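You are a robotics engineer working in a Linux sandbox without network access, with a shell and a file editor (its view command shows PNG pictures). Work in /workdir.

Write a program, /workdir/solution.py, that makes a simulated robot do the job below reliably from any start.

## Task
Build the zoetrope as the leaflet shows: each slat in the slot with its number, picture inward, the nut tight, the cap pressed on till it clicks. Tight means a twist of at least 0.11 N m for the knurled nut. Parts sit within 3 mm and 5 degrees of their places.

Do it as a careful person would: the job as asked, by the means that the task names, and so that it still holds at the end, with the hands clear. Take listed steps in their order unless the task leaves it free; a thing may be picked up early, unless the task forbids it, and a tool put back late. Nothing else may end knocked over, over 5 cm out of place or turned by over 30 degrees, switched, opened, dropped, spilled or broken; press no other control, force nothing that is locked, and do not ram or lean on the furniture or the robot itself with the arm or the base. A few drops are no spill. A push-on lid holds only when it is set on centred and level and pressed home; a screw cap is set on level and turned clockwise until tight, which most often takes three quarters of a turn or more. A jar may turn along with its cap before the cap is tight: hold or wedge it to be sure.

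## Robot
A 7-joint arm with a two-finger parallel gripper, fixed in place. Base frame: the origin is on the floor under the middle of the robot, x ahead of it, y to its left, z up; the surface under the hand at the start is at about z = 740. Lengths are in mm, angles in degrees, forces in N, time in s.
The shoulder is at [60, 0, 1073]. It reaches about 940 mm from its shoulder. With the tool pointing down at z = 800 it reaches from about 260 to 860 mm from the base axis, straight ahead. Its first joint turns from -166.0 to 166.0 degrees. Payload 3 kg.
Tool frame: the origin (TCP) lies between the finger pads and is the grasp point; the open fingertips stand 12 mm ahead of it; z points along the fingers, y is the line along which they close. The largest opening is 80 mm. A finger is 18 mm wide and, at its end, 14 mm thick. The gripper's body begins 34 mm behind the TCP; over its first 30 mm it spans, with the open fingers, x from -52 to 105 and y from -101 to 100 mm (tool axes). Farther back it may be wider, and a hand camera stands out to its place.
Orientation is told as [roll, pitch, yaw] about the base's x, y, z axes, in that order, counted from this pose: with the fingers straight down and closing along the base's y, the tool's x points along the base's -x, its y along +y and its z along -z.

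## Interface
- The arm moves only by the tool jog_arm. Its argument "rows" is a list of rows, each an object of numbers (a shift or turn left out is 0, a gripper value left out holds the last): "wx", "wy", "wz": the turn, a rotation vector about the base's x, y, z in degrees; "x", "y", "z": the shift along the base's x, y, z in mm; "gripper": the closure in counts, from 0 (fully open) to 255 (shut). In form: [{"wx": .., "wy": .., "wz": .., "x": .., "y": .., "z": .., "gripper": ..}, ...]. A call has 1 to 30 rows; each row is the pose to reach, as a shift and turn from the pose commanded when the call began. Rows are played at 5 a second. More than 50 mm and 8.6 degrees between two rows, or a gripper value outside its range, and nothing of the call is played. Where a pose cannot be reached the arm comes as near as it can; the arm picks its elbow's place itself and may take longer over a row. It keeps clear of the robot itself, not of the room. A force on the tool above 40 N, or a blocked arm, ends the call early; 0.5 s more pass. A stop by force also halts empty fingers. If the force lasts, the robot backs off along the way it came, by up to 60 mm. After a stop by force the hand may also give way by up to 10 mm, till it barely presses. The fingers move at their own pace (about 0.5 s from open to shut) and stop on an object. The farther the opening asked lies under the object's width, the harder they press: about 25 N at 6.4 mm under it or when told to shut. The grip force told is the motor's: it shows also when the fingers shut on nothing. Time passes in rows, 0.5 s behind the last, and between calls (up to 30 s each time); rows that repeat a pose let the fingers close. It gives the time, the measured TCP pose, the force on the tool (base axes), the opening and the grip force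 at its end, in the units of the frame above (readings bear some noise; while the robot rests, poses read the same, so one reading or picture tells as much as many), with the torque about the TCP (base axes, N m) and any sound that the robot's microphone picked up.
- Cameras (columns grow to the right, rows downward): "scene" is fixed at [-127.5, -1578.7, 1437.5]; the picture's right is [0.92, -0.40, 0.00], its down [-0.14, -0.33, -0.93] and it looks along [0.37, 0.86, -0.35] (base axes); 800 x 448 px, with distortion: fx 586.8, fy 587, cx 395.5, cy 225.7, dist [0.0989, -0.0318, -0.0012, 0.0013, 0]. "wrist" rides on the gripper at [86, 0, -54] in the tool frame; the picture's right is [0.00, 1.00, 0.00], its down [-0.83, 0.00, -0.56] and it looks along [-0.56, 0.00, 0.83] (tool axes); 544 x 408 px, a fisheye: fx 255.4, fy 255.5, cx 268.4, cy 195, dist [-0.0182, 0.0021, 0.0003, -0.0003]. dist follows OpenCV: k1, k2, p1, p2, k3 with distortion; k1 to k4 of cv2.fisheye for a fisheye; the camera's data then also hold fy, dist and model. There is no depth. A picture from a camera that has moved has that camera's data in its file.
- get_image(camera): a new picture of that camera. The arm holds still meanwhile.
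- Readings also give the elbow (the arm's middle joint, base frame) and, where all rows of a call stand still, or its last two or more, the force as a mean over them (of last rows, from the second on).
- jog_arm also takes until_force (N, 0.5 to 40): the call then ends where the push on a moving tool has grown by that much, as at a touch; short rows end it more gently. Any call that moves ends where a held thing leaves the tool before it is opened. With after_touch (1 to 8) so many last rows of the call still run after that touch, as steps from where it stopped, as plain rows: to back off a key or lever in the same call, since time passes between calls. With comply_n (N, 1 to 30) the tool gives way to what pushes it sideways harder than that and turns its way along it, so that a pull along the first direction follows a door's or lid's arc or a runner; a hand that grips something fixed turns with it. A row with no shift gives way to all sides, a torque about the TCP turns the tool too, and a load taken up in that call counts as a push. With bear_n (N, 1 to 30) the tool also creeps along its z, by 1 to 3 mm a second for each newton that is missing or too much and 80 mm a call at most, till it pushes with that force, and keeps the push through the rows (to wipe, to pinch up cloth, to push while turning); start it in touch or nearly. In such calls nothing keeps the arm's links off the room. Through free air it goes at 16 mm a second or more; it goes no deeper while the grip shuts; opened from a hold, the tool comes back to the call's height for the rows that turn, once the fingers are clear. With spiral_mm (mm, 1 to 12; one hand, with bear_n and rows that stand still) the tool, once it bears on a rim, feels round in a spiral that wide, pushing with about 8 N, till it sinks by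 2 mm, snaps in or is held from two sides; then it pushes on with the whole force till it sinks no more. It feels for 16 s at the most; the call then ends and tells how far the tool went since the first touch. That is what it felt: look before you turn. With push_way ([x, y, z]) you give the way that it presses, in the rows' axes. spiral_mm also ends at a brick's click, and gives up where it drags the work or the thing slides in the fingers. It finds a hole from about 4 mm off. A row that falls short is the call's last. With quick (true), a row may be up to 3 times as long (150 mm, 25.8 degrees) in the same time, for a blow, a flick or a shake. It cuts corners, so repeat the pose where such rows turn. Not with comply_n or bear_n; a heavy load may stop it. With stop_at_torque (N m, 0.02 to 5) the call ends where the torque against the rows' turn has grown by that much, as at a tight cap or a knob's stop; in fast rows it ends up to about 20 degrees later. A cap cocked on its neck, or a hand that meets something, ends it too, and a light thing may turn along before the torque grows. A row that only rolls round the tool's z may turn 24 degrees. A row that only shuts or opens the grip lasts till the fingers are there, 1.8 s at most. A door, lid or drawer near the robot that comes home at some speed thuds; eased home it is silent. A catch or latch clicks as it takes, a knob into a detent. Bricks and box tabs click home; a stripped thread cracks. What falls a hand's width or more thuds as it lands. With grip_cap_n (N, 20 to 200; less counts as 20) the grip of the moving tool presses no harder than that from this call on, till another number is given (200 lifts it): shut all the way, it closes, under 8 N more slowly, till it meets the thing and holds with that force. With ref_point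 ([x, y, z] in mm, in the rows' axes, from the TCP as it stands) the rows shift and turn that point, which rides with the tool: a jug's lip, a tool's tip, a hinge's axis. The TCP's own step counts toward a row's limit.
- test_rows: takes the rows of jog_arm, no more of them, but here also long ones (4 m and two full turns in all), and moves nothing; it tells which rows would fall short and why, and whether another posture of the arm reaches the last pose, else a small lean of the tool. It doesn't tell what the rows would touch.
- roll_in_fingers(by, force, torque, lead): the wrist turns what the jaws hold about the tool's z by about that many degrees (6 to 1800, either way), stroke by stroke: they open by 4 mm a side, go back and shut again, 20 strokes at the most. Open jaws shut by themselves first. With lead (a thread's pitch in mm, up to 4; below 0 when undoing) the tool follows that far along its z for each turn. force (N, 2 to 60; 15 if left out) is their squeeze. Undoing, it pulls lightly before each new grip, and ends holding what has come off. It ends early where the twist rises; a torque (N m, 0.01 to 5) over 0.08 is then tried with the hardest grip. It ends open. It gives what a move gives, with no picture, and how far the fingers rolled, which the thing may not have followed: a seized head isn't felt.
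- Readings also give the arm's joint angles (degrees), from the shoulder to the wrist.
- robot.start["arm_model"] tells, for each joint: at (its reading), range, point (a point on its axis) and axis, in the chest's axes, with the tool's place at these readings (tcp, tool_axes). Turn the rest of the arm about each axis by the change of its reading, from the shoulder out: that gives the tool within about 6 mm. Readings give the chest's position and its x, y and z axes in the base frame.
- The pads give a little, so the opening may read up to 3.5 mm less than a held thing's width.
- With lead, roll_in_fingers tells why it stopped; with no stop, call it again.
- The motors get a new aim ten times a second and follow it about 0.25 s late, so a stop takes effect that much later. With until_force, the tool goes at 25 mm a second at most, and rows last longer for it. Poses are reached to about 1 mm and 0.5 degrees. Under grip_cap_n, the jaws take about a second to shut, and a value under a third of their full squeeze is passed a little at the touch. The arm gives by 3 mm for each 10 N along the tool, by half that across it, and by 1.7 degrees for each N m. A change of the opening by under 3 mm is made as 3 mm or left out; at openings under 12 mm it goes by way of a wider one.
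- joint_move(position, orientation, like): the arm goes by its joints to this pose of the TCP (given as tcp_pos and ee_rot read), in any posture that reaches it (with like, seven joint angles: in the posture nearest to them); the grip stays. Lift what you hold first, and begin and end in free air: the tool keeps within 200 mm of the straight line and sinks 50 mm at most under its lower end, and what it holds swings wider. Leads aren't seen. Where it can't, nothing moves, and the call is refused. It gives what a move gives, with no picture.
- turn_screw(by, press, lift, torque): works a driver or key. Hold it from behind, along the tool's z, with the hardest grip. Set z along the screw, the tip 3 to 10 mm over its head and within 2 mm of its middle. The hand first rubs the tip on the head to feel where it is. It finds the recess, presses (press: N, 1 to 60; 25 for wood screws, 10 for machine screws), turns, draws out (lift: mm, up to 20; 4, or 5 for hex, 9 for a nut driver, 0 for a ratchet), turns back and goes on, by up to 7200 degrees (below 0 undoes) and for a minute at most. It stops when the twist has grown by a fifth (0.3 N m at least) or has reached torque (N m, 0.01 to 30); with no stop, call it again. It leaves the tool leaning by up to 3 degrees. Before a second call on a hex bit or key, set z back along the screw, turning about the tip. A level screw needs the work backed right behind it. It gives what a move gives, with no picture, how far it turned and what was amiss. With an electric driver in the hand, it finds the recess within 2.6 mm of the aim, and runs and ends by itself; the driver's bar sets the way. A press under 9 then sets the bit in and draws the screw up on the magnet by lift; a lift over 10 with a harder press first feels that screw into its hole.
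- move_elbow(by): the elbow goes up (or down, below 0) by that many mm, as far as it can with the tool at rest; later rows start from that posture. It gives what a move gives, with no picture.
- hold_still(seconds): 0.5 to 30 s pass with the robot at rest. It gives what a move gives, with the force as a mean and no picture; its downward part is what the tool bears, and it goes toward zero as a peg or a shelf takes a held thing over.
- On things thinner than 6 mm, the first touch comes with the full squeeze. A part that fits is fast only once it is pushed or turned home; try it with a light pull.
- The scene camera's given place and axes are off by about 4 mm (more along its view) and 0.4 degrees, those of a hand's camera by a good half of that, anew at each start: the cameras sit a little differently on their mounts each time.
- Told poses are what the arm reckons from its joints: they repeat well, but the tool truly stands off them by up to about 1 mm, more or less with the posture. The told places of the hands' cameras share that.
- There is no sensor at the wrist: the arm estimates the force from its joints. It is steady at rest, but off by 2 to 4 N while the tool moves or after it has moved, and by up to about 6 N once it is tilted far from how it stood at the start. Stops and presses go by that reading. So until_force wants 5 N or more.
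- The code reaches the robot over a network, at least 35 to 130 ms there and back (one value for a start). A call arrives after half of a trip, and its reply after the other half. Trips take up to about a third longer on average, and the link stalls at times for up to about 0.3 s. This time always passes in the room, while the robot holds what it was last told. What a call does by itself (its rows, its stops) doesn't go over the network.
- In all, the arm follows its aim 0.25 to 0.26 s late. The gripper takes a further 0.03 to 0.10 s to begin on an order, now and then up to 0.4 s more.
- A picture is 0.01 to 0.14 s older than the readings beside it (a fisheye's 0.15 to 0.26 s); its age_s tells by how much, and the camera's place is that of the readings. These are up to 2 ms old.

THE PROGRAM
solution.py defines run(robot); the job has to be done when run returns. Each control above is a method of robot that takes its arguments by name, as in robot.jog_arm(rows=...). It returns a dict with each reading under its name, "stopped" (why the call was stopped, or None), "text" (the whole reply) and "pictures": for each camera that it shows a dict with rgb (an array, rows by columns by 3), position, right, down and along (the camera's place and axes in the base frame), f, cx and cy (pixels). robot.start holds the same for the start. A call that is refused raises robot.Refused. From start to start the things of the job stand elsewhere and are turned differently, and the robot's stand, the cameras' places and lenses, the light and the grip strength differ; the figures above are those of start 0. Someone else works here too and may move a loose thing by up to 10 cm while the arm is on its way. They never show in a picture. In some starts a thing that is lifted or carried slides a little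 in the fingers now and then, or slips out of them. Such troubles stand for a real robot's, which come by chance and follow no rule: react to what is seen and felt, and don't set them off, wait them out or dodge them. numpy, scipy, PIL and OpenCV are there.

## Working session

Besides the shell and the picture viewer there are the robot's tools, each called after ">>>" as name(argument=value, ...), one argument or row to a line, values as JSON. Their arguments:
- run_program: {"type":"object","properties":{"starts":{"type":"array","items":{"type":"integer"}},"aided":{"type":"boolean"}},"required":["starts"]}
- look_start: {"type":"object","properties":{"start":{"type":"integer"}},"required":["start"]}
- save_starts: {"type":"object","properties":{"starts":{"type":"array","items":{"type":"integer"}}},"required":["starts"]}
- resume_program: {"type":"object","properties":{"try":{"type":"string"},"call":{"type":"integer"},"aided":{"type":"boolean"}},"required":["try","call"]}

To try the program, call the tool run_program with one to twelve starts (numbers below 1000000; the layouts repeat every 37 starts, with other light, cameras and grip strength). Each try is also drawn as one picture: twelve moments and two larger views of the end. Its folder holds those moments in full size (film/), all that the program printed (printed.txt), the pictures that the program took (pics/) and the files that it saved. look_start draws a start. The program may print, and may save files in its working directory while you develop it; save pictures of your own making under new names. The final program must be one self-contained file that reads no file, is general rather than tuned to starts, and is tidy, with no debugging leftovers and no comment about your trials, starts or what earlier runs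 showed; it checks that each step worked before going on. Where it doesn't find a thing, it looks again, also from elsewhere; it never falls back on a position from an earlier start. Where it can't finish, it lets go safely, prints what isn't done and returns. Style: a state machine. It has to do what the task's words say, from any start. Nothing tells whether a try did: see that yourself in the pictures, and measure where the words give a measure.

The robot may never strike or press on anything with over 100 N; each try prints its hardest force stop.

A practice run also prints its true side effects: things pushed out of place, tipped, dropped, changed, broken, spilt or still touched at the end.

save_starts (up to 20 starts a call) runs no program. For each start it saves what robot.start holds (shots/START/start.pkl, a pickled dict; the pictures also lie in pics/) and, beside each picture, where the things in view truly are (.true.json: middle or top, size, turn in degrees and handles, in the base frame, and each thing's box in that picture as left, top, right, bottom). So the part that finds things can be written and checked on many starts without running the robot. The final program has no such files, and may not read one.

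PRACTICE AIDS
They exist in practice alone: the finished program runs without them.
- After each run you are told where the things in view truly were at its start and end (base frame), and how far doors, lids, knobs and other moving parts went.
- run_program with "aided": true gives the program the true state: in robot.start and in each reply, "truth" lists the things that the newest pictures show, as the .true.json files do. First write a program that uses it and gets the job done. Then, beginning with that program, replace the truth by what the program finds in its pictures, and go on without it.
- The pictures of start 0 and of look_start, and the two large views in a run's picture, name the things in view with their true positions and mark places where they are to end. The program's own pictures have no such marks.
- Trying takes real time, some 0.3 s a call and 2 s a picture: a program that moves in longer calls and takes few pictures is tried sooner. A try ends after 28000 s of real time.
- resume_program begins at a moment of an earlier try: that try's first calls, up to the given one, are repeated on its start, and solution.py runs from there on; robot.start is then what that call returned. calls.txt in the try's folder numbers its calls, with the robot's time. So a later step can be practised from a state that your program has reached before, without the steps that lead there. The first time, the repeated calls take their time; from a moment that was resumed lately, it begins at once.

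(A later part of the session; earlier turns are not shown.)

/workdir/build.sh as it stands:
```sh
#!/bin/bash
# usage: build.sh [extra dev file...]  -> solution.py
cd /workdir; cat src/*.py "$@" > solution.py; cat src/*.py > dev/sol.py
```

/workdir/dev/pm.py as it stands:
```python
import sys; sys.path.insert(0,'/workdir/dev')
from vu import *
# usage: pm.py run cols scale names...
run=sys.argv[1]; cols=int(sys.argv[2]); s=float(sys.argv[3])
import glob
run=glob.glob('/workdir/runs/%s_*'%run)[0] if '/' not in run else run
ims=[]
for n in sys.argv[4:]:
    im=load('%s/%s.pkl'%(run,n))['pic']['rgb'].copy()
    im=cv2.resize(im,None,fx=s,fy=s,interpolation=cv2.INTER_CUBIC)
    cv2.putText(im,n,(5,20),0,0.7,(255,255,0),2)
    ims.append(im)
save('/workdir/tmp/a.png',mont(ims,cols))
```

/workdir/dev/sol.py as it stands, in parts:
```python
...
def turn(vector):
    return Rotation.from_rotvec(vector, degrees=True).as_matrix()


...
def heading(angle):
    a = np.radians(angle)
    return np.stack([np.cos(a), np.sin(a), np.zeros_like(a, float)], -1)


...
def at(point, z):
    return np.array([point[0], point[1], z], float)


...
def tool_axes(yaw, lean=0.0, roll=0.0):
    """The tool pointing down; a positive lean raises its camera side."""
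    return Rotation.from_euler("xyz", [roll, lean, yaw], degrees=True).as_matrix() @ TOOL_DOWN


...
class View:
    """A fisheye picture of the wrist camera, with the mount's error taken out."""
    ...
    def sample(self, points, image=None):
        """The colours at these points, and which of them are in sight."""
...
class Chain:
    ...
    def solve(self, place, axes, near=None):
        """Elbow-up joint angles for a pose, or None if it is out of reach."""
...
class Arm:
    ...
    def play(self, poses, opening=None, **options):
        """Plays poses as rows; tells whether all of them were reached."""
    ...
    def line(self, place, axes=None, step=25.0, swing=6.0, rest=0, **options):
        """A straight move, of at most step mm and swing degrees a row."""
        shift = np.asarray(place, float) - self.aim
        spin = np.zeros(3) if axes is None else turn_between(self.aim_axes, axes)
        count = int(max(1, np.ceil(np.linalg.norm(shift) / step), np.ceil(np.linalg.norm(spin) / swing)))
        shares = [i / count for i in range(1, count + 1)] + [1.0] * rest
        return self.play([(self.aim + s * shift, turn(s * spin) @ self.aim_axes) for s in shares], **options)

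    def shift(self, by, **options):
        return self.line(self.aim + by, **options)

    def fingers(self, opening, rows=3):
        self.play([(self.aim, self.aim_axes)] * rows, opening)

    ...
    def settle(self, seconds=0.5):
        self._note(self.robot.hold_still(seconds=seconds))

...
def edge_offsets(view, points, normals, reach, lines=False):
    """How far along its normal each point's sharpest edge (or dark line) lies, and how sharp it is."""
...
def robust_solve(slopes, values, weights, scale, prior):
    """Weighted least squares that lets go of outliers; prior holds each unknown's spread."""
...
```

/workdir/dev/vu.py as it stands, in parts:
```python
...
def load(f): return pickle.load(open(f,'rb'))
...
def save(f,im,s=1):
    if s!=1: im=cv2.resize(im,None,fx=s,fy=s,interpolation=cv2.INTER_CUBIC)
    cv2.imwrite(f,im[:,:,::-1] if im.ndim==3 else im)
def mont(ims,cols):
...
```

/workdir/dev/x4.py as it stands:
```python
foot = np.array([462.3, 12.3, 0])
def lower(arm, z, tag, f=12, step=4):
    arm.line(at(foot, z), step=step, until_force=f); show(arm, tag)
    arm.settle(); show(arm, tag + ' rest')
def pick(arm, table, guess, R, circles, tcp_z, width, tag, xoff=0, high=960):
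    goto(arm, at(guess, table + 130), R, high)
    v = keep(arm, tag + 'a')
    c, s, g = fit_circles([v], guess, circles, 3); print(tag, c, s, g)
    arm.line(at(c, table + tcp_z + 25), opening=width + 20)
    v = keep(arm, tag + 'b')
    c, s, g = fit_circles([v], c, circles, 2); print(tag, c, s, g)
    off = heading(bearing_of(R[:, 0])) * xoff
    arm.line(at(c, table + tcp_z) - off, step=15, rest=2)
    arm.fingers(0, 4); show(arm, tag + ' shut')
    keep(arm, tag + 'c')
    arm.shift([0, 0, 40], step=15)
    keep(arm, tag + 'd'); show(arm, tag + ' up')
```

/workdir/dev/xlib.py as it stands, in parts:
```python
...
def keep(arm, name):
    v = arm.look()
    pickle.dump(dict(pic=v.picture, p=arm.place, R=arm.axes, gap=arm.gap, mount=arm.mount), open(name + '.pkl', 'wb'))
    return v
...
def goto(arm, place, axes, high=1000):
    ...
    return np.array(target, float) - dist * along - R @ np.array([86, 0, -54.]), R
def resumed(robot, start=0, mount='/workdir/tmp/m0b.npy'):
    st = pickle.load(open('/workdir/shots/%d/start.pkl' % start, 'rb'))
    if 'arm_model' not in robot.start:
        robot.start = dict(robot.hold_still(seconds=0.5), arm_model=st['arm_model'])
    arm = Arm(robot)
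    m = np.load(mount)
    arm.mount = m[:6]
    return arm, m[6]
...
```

View /workdir/tmp/a.png

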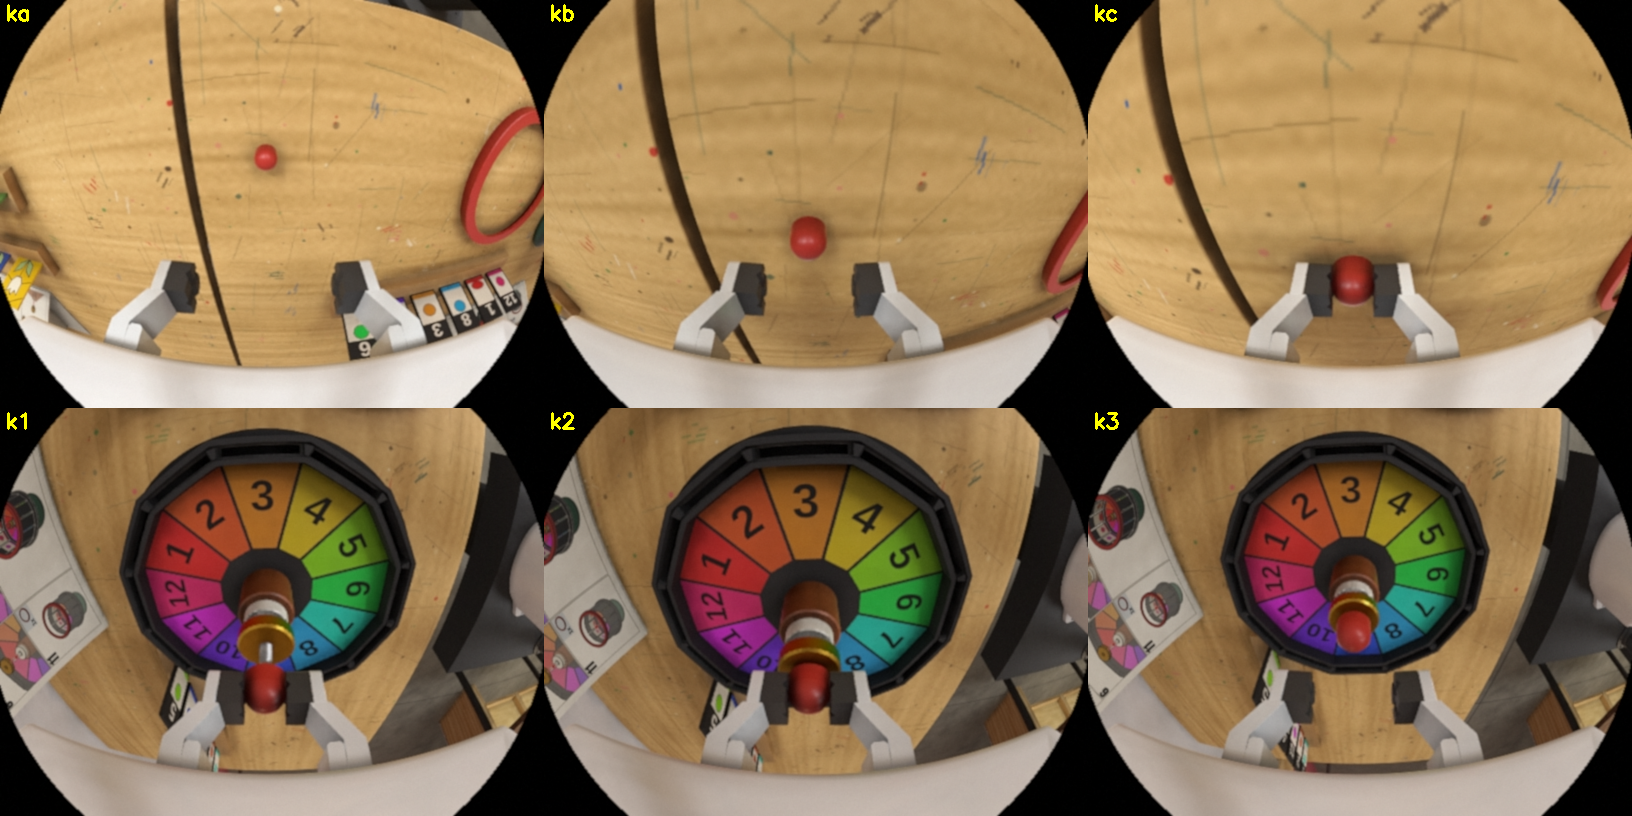

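```bash
cd /workdir
python3 dev/pm.py 005 3 1.0 slat0 slat1 slat2 slat3 slat4 hoop0; python3 - <<'EOF'
import sys; sys.path.insert(0,'/workdir/dev')
from vu import *
for n in ['slat0','slat1','slat2','slat3','slat4','hoop0']:
    d=load('/workdir/runs/005_start0/%s.pkl'%n); print(n,d['pic']['position'],np.round(d['pic']['along'],2))
EOF
```

```text
slat0 [442.8 258.8 929.9] [ 0.76  0.   -0.66]
slat1 [477.8 259.  933.8] [ 0.56 -0.   -0.83]
slat2 [522.  183.3 933.4] [ 0.28  0.49 -0.82]
slat3 [564.9 172.7 933.6] [ 0.    0.57 -0.82]
slat4 [564.2  55.4 934.3] [ 0.    0.56 -0.83]
hoop0 [ 333.5 -228.8  933.3] [ 0.56  0.   -0.83]
```

View /workdir/tmp/a.png

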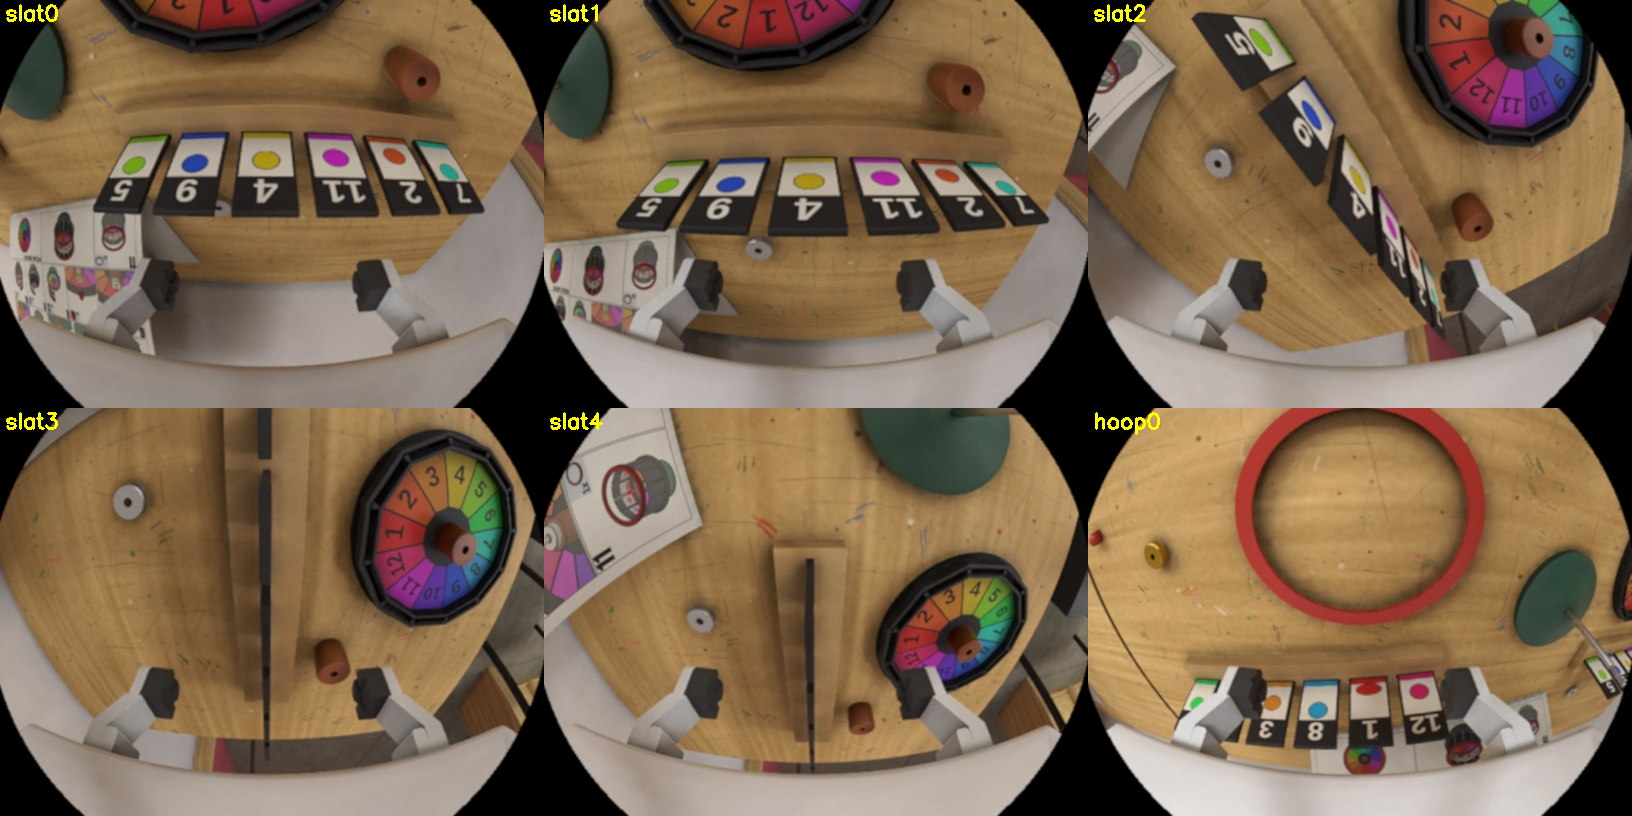

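```bash
cd /workdir && python3 - <<'EOF'
import sys; sys.path.insert(0,'dev')
from vu import *
from sol import View
m=np.load('tmp/m0b.npy')[:6]
ims=[]
for n in ['slat0','slat1']:
    v=View(load('runs/005_start0/%s.pkl'%n)['pic'],m)
    s=5
    y=np.arange(445,125,-1/s); z=np.arange(850,745,-1/s)
    Y,Z=np.meshgrid(y,z)
    im,_=v.sample(np.stack([np.full_like(Y,562.5),Y,Z],-1))
    im=im.astype(np.uint8).copy()
    for zz in range(750,851,10):
        cv2.line(im,(0,int((850-zz)*s)),(25,int((850-zz)*s)),(255,255,0),1); cv2.putText(im,str(zz),(26,int((850-zz)*s)+4),0,0.4,(255,255,0))
    for yy in [155,207,259,311,363,415]:
        for d in (-20.5,20.5): cv2.line(im,(int((445-yy-d)*s),0),(int((445-yy-d)*s),60),(255,255,0),1)
    ims.append(im)
save('tmp/a.png',mont(ims,1))
EOF
```

```text
(no output)
```

View /workdir/tmp/a.png

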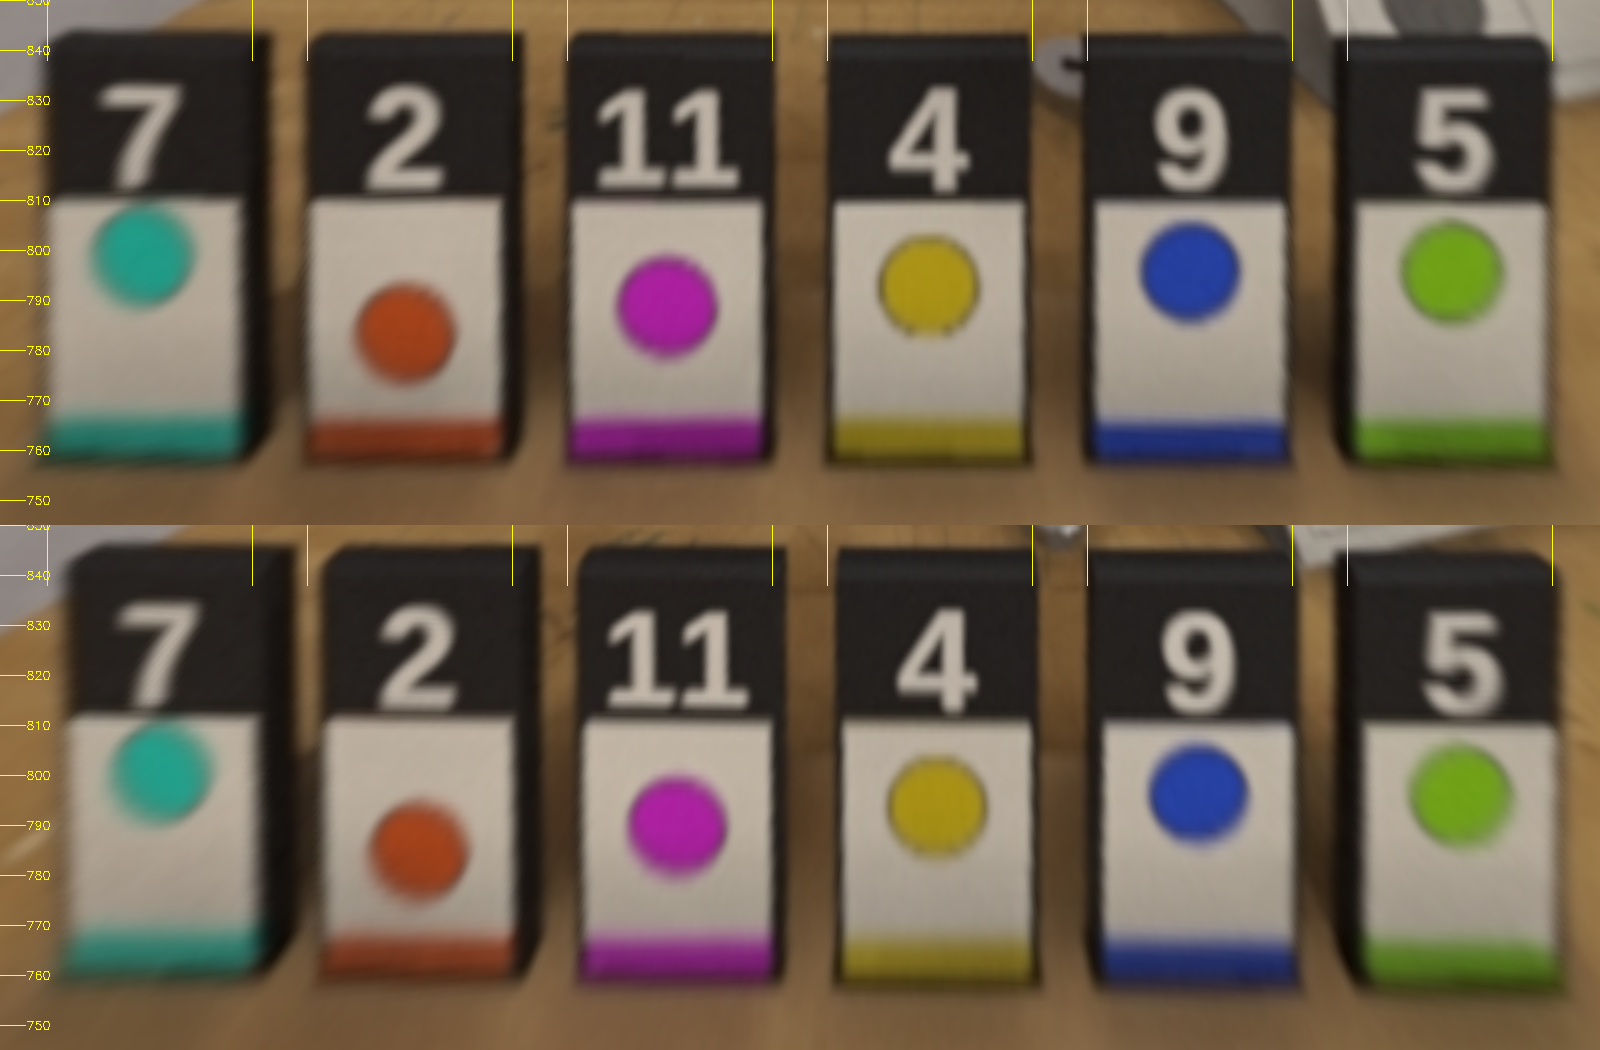

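```bash
cd /workdir && tail -3 runs/022_start0/calls.txt && cat >> dev/x4.py <<'EOF'
def drum_guess(views, centre, z):
    theta = np.arange(0, 360, 2.0)
    pts = at(centre, z) + np.array([32, 38, 44, 74.])[:, None, None] * heading(theta)
    total = 0
    for v in views:
        c, ok = v.sample(pts)
        chroma = (c @ np.exp(2j * np.pi * np.arange(3) / 3)) / (c.sum(-1) + 20)
        total += (chroma * ok * np.exp(1j * np.radians(theta))).sum()
    return np.degrees(np.angle(total))
def fit_drum(views, centre, angle, z, reach=5):
    centre = np.array(centre[:2], float)
    for reach in (reach, 2, 1.2):
        S, V, W = [], [], []
        for v in views:
            a, r = [m.ravel() for m in np.meshgrid(angle + 15 + 30 * np.arange(12), np.arange(34, 76, 4.0))]
            pts = at(centre, z) + r[:, None] * heading(a); n = heading(a + 90)
            off, sharp, ok = edge_offsets(v, pts, n, reach, lines=True)
            S.append(np.c_[n[:, :2], np.radians(r)]); V.append(off); W.append(np.clip(sharp / 0.15, 0, 1) ** 2)
        S, V, W = map(np.concatenate, (S, V, W))
        x, left = robust_solve(S, V, W, reach / 4, [10, 10, 20])
        centre, angle = centre + x[:2], angle + x[2]
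    return centre, angle, ((W > 0.2) & (abs(left) < 0.5)).sum()
def brief(r, tag=''): print(tag, '   ', [l for l in r['text'].split('\n') if not l.startswith(('chest','elbow','joint','mean','t:','moment','stops'))])
EOF
cat > dev/x8.py <<'EOF'
SL = {7:(565,415,-90),2:(565,363,-90),11:(565,311,-90),4:(565,259,-90),9:(565,207,-90),5:(565,155,-90),12:(548,-162,-84),1:(554,-214,-84),8:(559,-266,-84),3:(564,-317,-84),10:(570,-369,-84),6:(575,-421,-84)}
def run(robot):
    arm, table = resumed(robot)
    table = 739.5
    c = np.array([462.1, 12.8])
    zf = table + 74.2
    v = keep(arm, 'a')
    a = drum_guess([v], c, zf); print(a)
    c, a, n = fit_drum([v], c, a, zf, 8); print(c, a, n)
    for k in (1, 2):
        x, y, yaw = SL[k]
        p = np.array([x - 0.6, y, 0])
        R = tool_axes(yaw + (180 if k == 1 else 0))
        front = yaw - 90
        goto(arm, at(p, 875), R, 980); arm.fingers(24)
        keep(arm, 's%da' % k)
        arm.line(at(p, table + 102 - 8), step=15, rest=2); keep(arm, 's%db' % k)
        arm.fingers(0, 3); brief(arm.reply, 'shut'); keep(arm, 's%dc' % k)
        arm.shift([0, 0, 25], step=8); brief(arm.reply, 'up'); keep(arm, 's%dd' % k)
        slot = a - 30 * (k - 1)
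        R2 = turn([0, 0, slot + 180 - front]) @ R
        q = at(c, 0) + 87.9 * heading(slot)
        goto(arm, at(q, table + 82.7 + 88 + 8), R2, 990); v = keep(arm, 's%de' % k)
        print(fit_drum([v], c, a, zf, 3), arm.joints)
        for j in range(14):
            arm.shift([0, 0, -2], rest=2); brief(arm.reply)
            if arm.force[2] > 12: break
        keep(arm, 's%df' % k)
        arm.fingers(20); keep(arm, 's%dg' % k)
        arm.shift([0, 0, 50]); v = keep(arm, 's%dh' % k)
        c, a, n = fit_drum([v], c, a, zf, 3); print(c, a, n)
        o = robot.get_image(camera='wrist')
        print([t for t in o['truth'] if 'slat' in t['name'] and t['centre'][2] > 810])
EOF
./build.sh dev/xlib.py dev/x4.py dev/x8.py
```

```text
300 471.0 s hold_still
301 471.1 s get_image
302 471.2 s get_image
```

>>> resume_program(
  try="runs/022_start0",
  call=300,
  aided=true,
)

```text
start 0: the program crashed; ended at 514 s after 44 calls; force stops 0; side effects: none; picture: runs/023_start0/film.png
truly, at the start (base frame, mm): iron foot middle [463.0, 12.0, 809.0], turned 15.0 degrees; wooden column middle [498.0, 369.0, 758.0], turned -89.0 degrees; thrust bearing middle [677.0, 202.0, 745.0], turned 76.0 degrees; slotted drum disk middle [396.0, 229.0, 757.0], turned -88.0 degrees; nylon collar middle [635.0, -464.0, 744.0], turned -85.0 degrees; picture slat middle [554.0, -214.0, 794.0], turned -84.0 degrees; picture slat middle [565.0, 363.0, 794.0], turned -90.0 degrees; picture slat middle [564.0, -317.0, 794.0], turned -84.0 degrees; picture slat middle [565.0, 259.0, 794.0], turned -90.0 degrees; picture slat middle [565.0, 155.0, 794.0], turned -90.0 degrees; picture slat middle [575.0, -421.0, 794.0], turned -84.0 degrees; picture slat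 middle [565.0, 415.0, 794.0], turned -90.0 degrees; picture slat middle [559.0, -266.0, 794.0], turned -84.0 degrees; picture slat middle [565.0, 207.0, 794.0], turned -90.0 degrees; picture slat middle [570.0, -369.0, 794.0], turned -84.0 degrees; picture slat middle [565.0, 311.0, 794.0], turned -90.0 degrees
truly, at the end (base frame, mm): iron foot middle [462.0, 13.0, 809.0], turned 15.0 degrees; wooden column middle [462.0, 13.0, 780.0], turned -180.0 degrees; slotted drum disk middle [462.0, 13.0, 825.0], turned -118.0 degrees; nylon collar middle [462.0, 13.0, 846.0], turned -90.0 degrees; picture slat middle [541.0, -28.0, 862.0], turned -118.0 degrees; picture slat middle [565.0, 363.0, 794.0], turned -90.0 degrees; picture slat middle [564.0, -317.0, 794.0], turned -84.0 degrees; picture slat middle [565.0, 259.0, 794.0], turned -90.0 degrees; picture slat middle [565.0, 155.0, 794.0], turned -90.0 degrees; picture slat middle [575.0, -421.0, 794.0], turned -84.0 degrees; picture slat middle [565.0, 415.0, 794.0], turned -90.0 degrees; picture slat middle [559.0, -266.0, 794.0], turned -84.0 degrees; picture slat middle [565.0, 207.0, 794.0], turned -90.0 degrees; picture slat middle [570.0, -369.0, 794.0], turned -84.0 degrees; picture slat middle [565.0, 311.0, 794.0], turned -90.0 degrees; picture slat middle [548.0, -162.0, 794.0], turned -84.0 degrees
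(array([461.59,  12.69]), np.float64(-28.228069353490145), np.int64(119)) [ -4.4   2.6   1.  140.8   0.1  36.6 -65.4]
     ['tcp_pos: [539.1, -29.0, 916.1]', 'ee_rot: [0.1, -0.1, 61.9]', 'wrist_force: [-0.3, 0.7, 0.7]', 'finger_gap: 4.9', 'grasp_force: 24.7']
     ['tcp_pos: [539.3, -28.9, 914.1]', 'ee_rot: [0.1, -0.1, 61.9]', 'wrist_force: [-0.4, 0.9, -0.1]', 'finger_gap: 4.9', 'grasp_force: 25.1']
     ['tcp_pos: [539.1, -29.0, 912.0]', 'ee_rot: [0.1, -0.1, 61.9]', 'wrist_force: [-0.2, 0.5, 0.2]', 'finger_gap: 4.9', 'grasp_force: 24.9']
     ['tcp_pos: [539.1, -28.9, 910.1]', 'ee_rot: [0.0, -0.1, 61.9]', 'wrist_force: [0.6, 1.5, 0.3]', 'finger_gap: 4.9', 'grasp_force: 24.7']
     ['tcp_pos: [539.4, -29.1, 908.3]', 'ee_rot: [0.1, -0.1, 61.9]', 'wrist_force: [-0.1, 1.8, 0.4]', 'finger_gap: 4.9', 'grasp_force: 25.1']
     ['tcp_pos: [539.6, -29.1, 906.5]', 'ee_rot: [0.1, -0.1, 61.9]', 'wrist_force: [0.0, 2.4, 0.7]', 'finger_gap: 4.9', 'grasp_force: 24.5']
     ['tcp_pos: [539.5, -29.2, 904.6]', 'ee_rot: [0.1, -0.1, 61.9]', 'wrist_force: [-0.6, 1.2, 0.4]', 'finger_gap: 4.9', 'grasp_force: 25.2']
     ['tcp_pos: [539.5, -29.5, 902.5]', 'ee_rot: [0.1, -0.1, 61.9]', 'wrist_force: [-0.7, 0.7, 0.1]', 'finger_gap: 4.9', 'grasp_force: 24.7']
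     ['tcp_pos: [539.5, -29.0, 900.8]', 'ee_rot: [0.1, -0.1, 61.9]', 'wrist_force: [-0.5, 0.9, 1.1]', 'finger_gap: 4.9', 'grasp_force: 24.8']
     ['tcp_pos: [539.6, -29.0, 900.1]', 'ee_rot: [0.1, 0.0, 61.9]', 'wrist_force: [-0.2, 1.2, 3.9]', 'finger_gap: 4.9', 'grasp_force: 25.0']
     ['tcp_pos: [539.5, -28.7, 899.9]', 'ee_rot: [-0.1, 0.0, 61.9]', 'wrist_force: [0.1, 0.9, 8.6]', 'finger_gap: 4.9', 'grasp_force: 25.2']
     ['tcp_pos: [540.3, -28.9, 899.7]', 'ee_rot: [-0.1, 0.0, 61.9]', 'wrist_force: [-0.9, 0.9, 13.0]', 'finger_gap: 4.9', 'grasp_force: 24.9']
[461.13  13.07] -27.779784144934577 120
[{'name': 'picture slat', 'centre': [541.0, -28.0, 862.0], 'size': [41.0, 5.0, 96.0], 'yaw': -118.0, 'tilt': 1, 'foot_top_z': [814.0, 910.0]}]
Traceback (most recent call last):
  File "solution.py", line 497, in run
    goto(arm, at(p, 875), R, 980); arm.fingers(24)
    ~~~~^^^^^^^^^^^^^^^^^^^^^^^^^
  File "solution.py", line 423, in goto
    assert q is not None, 'no ik'
           ^^^^^^^^^^^^^
AssertionError: no ik
```

```bash
cd /workdir && sed "s/'finger_gap//; s/, 'grasp_force: [0-9.]*'//; s/'tcp_pos: //; s/'wrist_force://" runs/023_start0/printed.txt | cut -c1-260 | head -32; python3 dev/pm.py 023 3 1.0 s1a s1c s1d s1e s1f s1h s2e s2f s2h
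```

```text
-34.216390876793646
[461.69  12.78] -28.256361044863738 119
shut     [[553.3, -214.2, 833.4]', 'ee_rot: [0.1, 0.2, 96.1]',  [-0.5, 1.2, 0.2]', : 4.9']
up     [[553.4, -214.3, 858.3]', 'ee_rot: [0.1, 0.2, 96.1]',  [-0.2, 1.7, -1.1]', : 4.9']
(array([461.59,  12.69]), np.float64(-28.228069353490145), np.int64(119)) [ -4.4   2.6   1.  140.8   0.1  36.6 -65.4]
     [[539.1, -29.0, 916.1]', 'ee_rot: [0.1, -0.1, 61.9]',  [-0.3, 0.7, 0.7]', : 4.9']
     [[539.3, -28.9, 914.1]', 'ee_rot: [0.1, -0.1, 61.9]',  [-0.4, 0.9, -0.1]', : 4.9']
     [[539.1, -29.0, 912.0]', 'ee_rot: [0.1, -0.1, 61.9]',  [-0.2, 0.5, 0.2]', : 4.9']
     [[539.1, -28.9, 910.1]', 'ee_rot: [0.0, -0.1, 61.9]',  [0.6, 1.5, 0.3]', : 4.9']
     [[539.4, -29.1, 908.3]', 'ee_rot: [0.1, -0.1, 61.9]',  [-0.1, 1.8, 0.4]', : 4.9']
     [[539.6, -29.1, 906.5]', 'ee_rot: [0.1, -0.1, 61.9]',  [0.0, 2.4, 0.7]', : 4.9']
     [[539.5, -29.2, 904.6]', 'ee_rot: [0.1, -0.1, 61.9]',  [-0.6, 1.2, 0.4]', : 4.9']
     [[539.5, -29.5, 902.5]', 'ee_rot: [0.1, -0.1, 61.9]',  [-0.7, 0.7, 0.1]', : 4.9']
     [[539.5, -29.0, 900.8]', 'ee_rot: [0.1, -0.1, 61.9]',  [-0.5, 0.9, 1.1]', : 4.9']
     [[539.6, -29.0, 900.1]', 'ee_rot: [0.1, 0.0, 61.9]',  [-0.2, 1.2, 3.9]', : 4.9']
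     [[539.5, -28.7, 899.9]', 'ee_rot: [-0.1, 0.0, 61.9]',  [0.1, 0.9, 8.6]', : 4.9']
     [[540.3, -28.9, 899.7]', 'ee_rot: [-0.1, 0.0, 61.9]',  [-0.9, 0.9, 13.0]', : 4.9']
[461.13  13.07] -27.779784144934577 120
[{'name': 'picture slat', 'centre': [541.0, -28.0, 862.0], 'size': [41.0, 5.0, 96.0], 'yaw': -118.0, 'tilt': 1, 'foot_top_z': [814.0, 910.0]}]
Traceback (most recent call last):
  File "solution.py", line 497, in run
    goto(arm, at(p, 875), R, 980); arm.fingers(24)
    ~~~~^^^^^^^^^^^^^^^^^^^^^^^^^
  File "solution.py", line 423, in goto
    assert q is not None, 'no ik'
           ^^^^^^^^^^^^^
AssertionError: no ikTraceback (most recent call last):
  File "/workdir/dev/pm.py", line 9, in <module>
    im=load('%s/%s.pkl'%(run,n))['pic']['rgb'].copy()
       ~~~~^^^^^^^^^^^^^^^^^^^^^
  File "/workdir/dev/vu.py", line 2, in load
    def load(f): return pickle.load(open(f,'rb'))
                                    ~~~~^^^^^^^^
FileNotFoundError: [Errno 2] No such file or directory: '/workdir/runs/023_start0/s2e.pkl'
```

View /workdir/tmp/a.png

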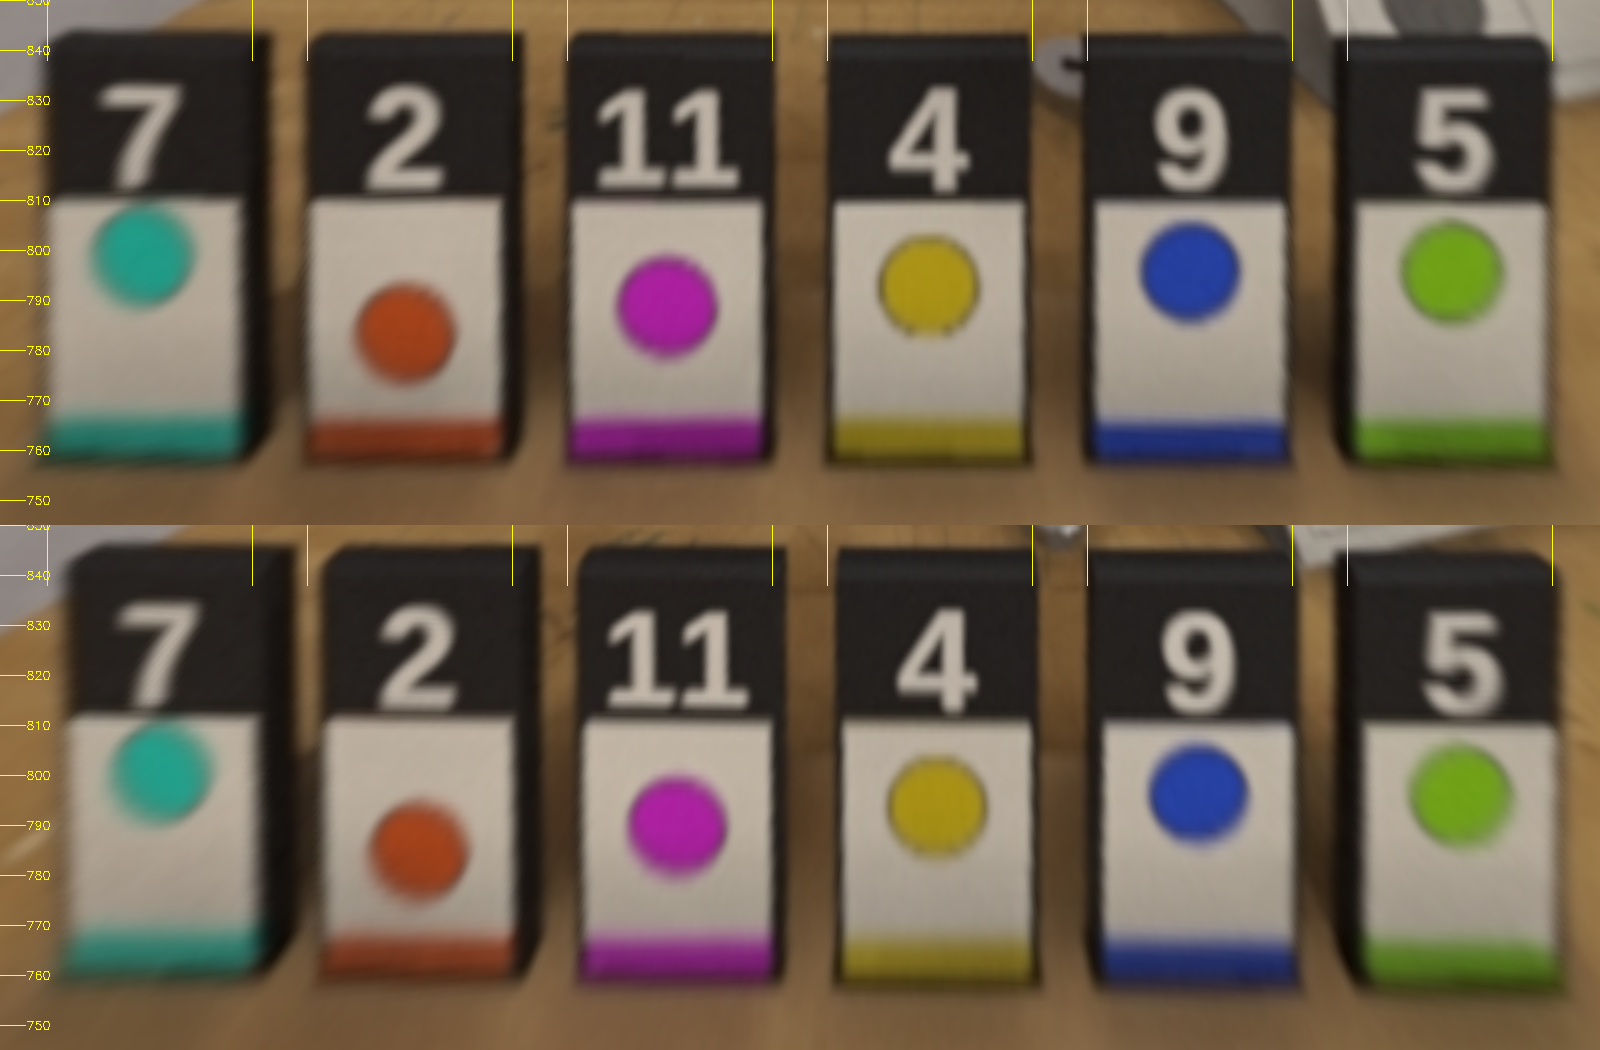

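```bash
cd /workdir && python3 dev/pm.py 023 3 1.0 s1a s1c s1d s1e s1f s1h; tail -3 runs/023_start0/calls.txt
```

```text
342 513.3 s get_image
343 513.4 s get_image
344 514.2 s jog_arm
```

View /workdir/tmp/a.png

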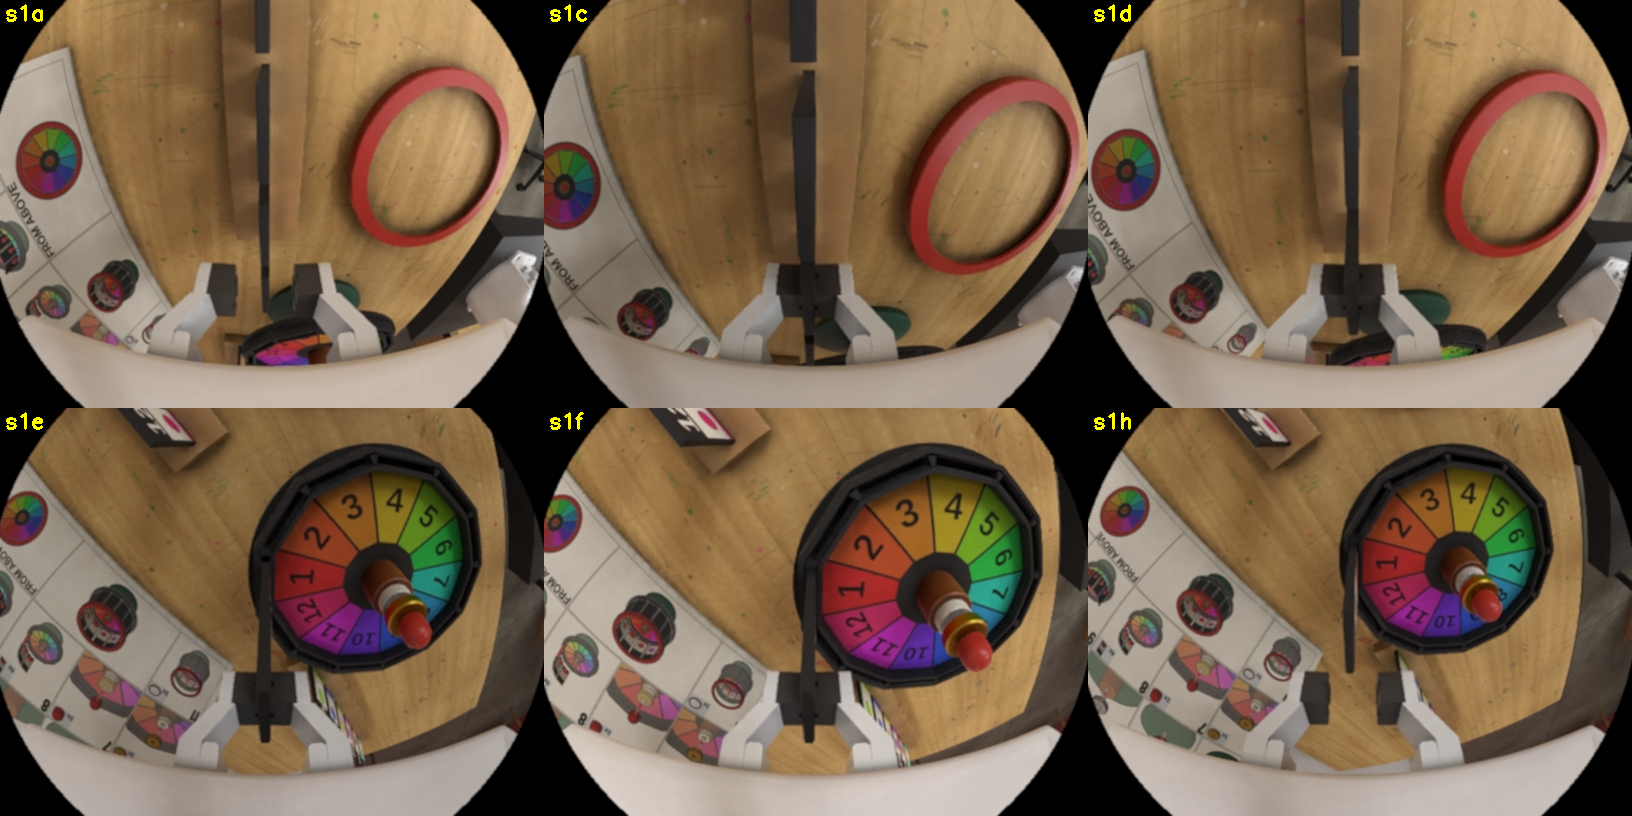

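```bash
cd /workdir
cat > dev/x9.py <<'EOF'
SL = {7:(565,415,-90),2:(565,363,-90),11:(565,311,-90),4:(565,259,-90),9:(565,207,-90),5:(565,155,-90),12:(548,-162,-84),1:(554,-214,-84),8:(559,-266,-84),3:(564,-317,-84),10:(570,-369,-84),6:(575,-421,-84)}
def run(robot):
    arm, table = resumed(robot)
    table = 739.5
    c = np.array([461.3, 13.0]); a = -27.8
    zf = table + 74.2
    ch = arm.chain
    def slotpose(k, a, flip):
        slot = a - 30 * (k - 1)
        return at(c, 0) + 87.9 * heading(slot), tool_axes(slot + (90 if flip else -90))
    def ok(p, R): return ch.solve(at(p, 900), R) is not None and ch.solve(at(p, 990), R) is not None
    for k in range(2, 13):
        x, y, yaw = SL[k]
        p = np.array([x - 0.6, y, 0])
        for flip in (1, 0):
            R = tool_axes(yaw + 180 * flip)
            q, R2 = slotpose(k, a, flip)
            if ok(p, R) and ok(q, R2): break
        else:
            print('no way', k); return
        goto(arm, at(p, 875), R, 990); arm.fingers(24)
        arm.line(at(p, table + 102 - 8), step=15, rest=2)
        arm.fingers(0, 3)
        arm.shift([0, 0, 25], step=8); keep(arm, 's%dd' % k)
        if arm.gap < 3: print('lost', k); return
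        goto(arm, at(q, table + 82.7 + 88 + 8), R2, 1020); v = keep(arm, 's%de' % k)
        c, a, n = fit_drum([v], c, a, zf, 3); print(k, flip, c, a, n)
        q, R2 = slotpose(k, a, flip)
        arm.line(at(q, arm.aim[2]), R2, rest=2)
        arm.line(at(q, 895), step=2, until_force=7); brief(arm.reply)
        if arm.place[2] > 904: print('stuck'); keep(arm, 'stuck'); return
        if k < 12 and not all(ch.solve(at(slotpose(k + 1, a, f)[0], 900), tool_axes(0)) is not None for f in (0, 1)):
            by = 0
            while by < 30 * (12 - k) and ok(*slotpose(k, a + by + 30, flip)): by += 30
            print('turn', by)
            arm.shift([0, 0, 1])
            z = arm.aim[2]
            arm.play([(at(slotpose(k, a + d, flip)[0], z), slotpose(k, a + d, flip)[1]) for d in list(np.arange(3, by + 0.1, 3)) + [by] * 2]); brief(arm.reply)
            a += by
        arm.fingers(20)
        arm.shift([0, 0, 50]); v = keep(arm, 's%dh' % k)
        c, a, n = fit_drum([v], c, a, zf, 3); print('   after', c, a, n)
    goto(arm, at(c, 1000), tool_axes(90), 1000); keep(arm, 'all')
    o = robot.get_image(camera='wrist')
    print([(t['centre'], t['tilt']) for t in o['truth'] if 'slat' in t['name'] and t['centre'][2] > 810])
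    arm.settle()
EOF
./build.sh dev/xlib.py dev/x4.py dev/x9.py
```

```text
(no output)
```

>>> resume_program(
  try="runs/023_start0",
  call=344,
  aided=true,
)

```text
start 0: the program ran to its end; ended at 835 s after 230 calls; force stops 0; side effects: none; picture: runs/024_start0/film.png
truly, at the start (base frame, mm): iron foot middle [463.0, 12.0, 809.0], turned 15.0 degrees; wooden column middle [498.0, 369.0, 758.0], turned -89.0 degrees; thrust bearing middle [677.0, 202.0, 745.0], turned 76.0 degrees; slotted drum disk middle [396.0, 229.0, 757.0], turned -88.0 degrees; nylon collar middle [635.0, -464.0, 744.0], turned -85.0 degrees; picture slat middle [554.0, -214.0, 794.0], turned -84.0 degrees; picture slat middle [565.0, 363.0, 794.0], turned -90.0 degrees; picture slat middle [564.0, -317.0, 794.0], turned -84.0 degrees; picture slat middle [565.0, 259.0, 794.0], turned -90.0 degrees; picture slat middle [565.0, 155.0, 794.0], turned -90.0 degrees; picture slat middle [575.0, -421.0, 794.0], turned -84.0 degrees; picture slat middle [565.0, 415.0, 794.0], turned -90.0 degrees; picture slat middle [559.0, -266.0, 794.0], turned -84.0 degrees; picture slat middle [565.0, 207.0, 794.0], turned -90.0 degrees; picture slat middle [570.0, -369.0, 794.0], turned -84.0 degrees; picture slat middle [565.0, 311.0, 794.0], turned -90.0 degrees
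truly, at the end (base frame, mm): iron foot middle [462.0, 13.0, 809.0], turned 15.0 degrees; wooden column middle [462.0, 13.0, 780.0], turned -178.0 degrees; slotted drum disk middle [462.0, 13.0, 825.0], turned 90.0 degrees; nylon collar middle [462.0, 13.0, 846.0], turned 118.0 degrees; picture slat middle [375.0, 14.0, 862.0], turned 90.0 degrees; picture slat middle [384.0, 59.0, 862.0], turned 60.0 degrees; picture slat middle [417.0, 93.0, 862.0], turned 30.0 degrees; picture slat middle [463.0, 104.0, 862.0], turned 0.0 degrees; picture slat middle [508.0, 92.0, 862.0], turned -30.0 degrees; picture slat middle [541.0, 58.0, 862.0], turned -60.0 degrees; picture slat middle [553.0, 12.0, 862.0], turned -90.0 degrees; picture slat middle [541.0, -33.0, 862.0], turned -120.0 degrees; picture slat middle [506.0, -63.0, 862.0], turned -150.0 degrees; picture slat middle [461.0, -72.0, 862.0], turned 180.0 degrees; picture slat middle [418.0, -63.0, 862.0], turned 150.0 degrees; picture slat middle [386.0, -30.0, 862.0], turned 120.0 degrees
 'finger_gap: 4.9', 'grasp_force: 23.8', "stopped in row 12: the force on the tool changed by as much as was asked; the commanded pose now lies on the row's line, as far along as the tool got"]
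   after [461.4   12.89] 180.1670912043431 120
8 1 [461.23  12.92] 180.2522933295668 121
     ['tcp_pos: [538.3, -30.6, 899.7]', 'ee_rot: [-0.1, 0.2, 60.1]', 'wrist_force: [0.3, 0.8, 0.5]', 'finger_gap: 4.9', 'grasp_force: 25.4', "stopped in row 12: the force on the tool changed by as much as was asked; the commanded pose now lies on the row's line, as far along as the tool got"]
   after [461.19  12.47] 180.03031500749785 120
9 1 [461.17  13.  ] 180.02035832565346 120
     ['tcp_pos: [506.3, -63.3, 900.6]', 'ee_rot: [0.0, -0.2, 30.2]', 'wrist_force: [-0.5, 1.6, 0.8]', 'finger_gap: 4.9', 'grasp_force: 24.7', "stopped in row 12: the force on the tool changed by as much as was asked; the commanded pose now lies on the row's line, as far along as the tool got"]
   after [461.16  12.86] 179.96431881993587 120
10 1 [460.98  13.11] 179.9902575412017 121
     ['tcp_pos: [461.8, -74.7, 900.8]', 'ee_rot: [-0.1, -0.1, 0.1]', 'wrist_force: [-0.9, 0.3, 0.9]', 'finger_gap: 4.9', 'grasp_force: 25.0', "stopped in row 12: the force on the tool changed by as much as was asked; the commanded pose now lies on the row's line, as far along as the tool got"]
   after [461.45  13.15] 180.0095319879659 120
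11 1 [460.99  13.21] 180.01316606791192 116
     ['tcp_pos: [417.6, -63.1, 900.4]', 'ee_rot: [0.2, 0.0, -30.0]', 'wrist_force: [-0.2, 1.6, 1.1]', 'finger_gap: 4.9', 'grasp_force: 25.1', "stopped in row 12: the force on the tool changed by as much as was asked; the commanded pose now lies on the row's line, as far along as the tool got"]
   after [461.24  13.27] 179.95156126052794 117
12 1 [461.45  13.39] 179.93412863689355 109
     ['tcp_pos: [385.9, -30.7, 899.7]', 'ee_rot: [0.0, 0.0, -59.9]', 'wrist_force: [-1.4, 0.6, 1.6]', 'finger_gap: 4.9', 'grasp_force: 24.7', "stopped in row 12: the force on the tool changed by as much as was asked; the commanded pose now lies on the row's line, as far along as the tool got"]
   after [461.44  13.33] 179.6391678006491 111
[([375.0, 14.0, 862.0], 1), ([384.0, 59.0, 862.0], 4), ([417.0, 93.0, 862.0], 4), ([463.0, 104.0, 862.0], 4), ([508.0, 92.0, 862.0], 4), ([541.0, 58.0, 862.0], 4), ([553.0, 12.0, 862.0], 4), ([541.0, -33.0, 862.0], 4), ([506.0, -63.0, 862.0], 0), ([461.0, -72.0, 862.0], 4), ([418.0, -63.0, 862.0], 0), ([386.0, -30.0, 862.0], 0)]
```

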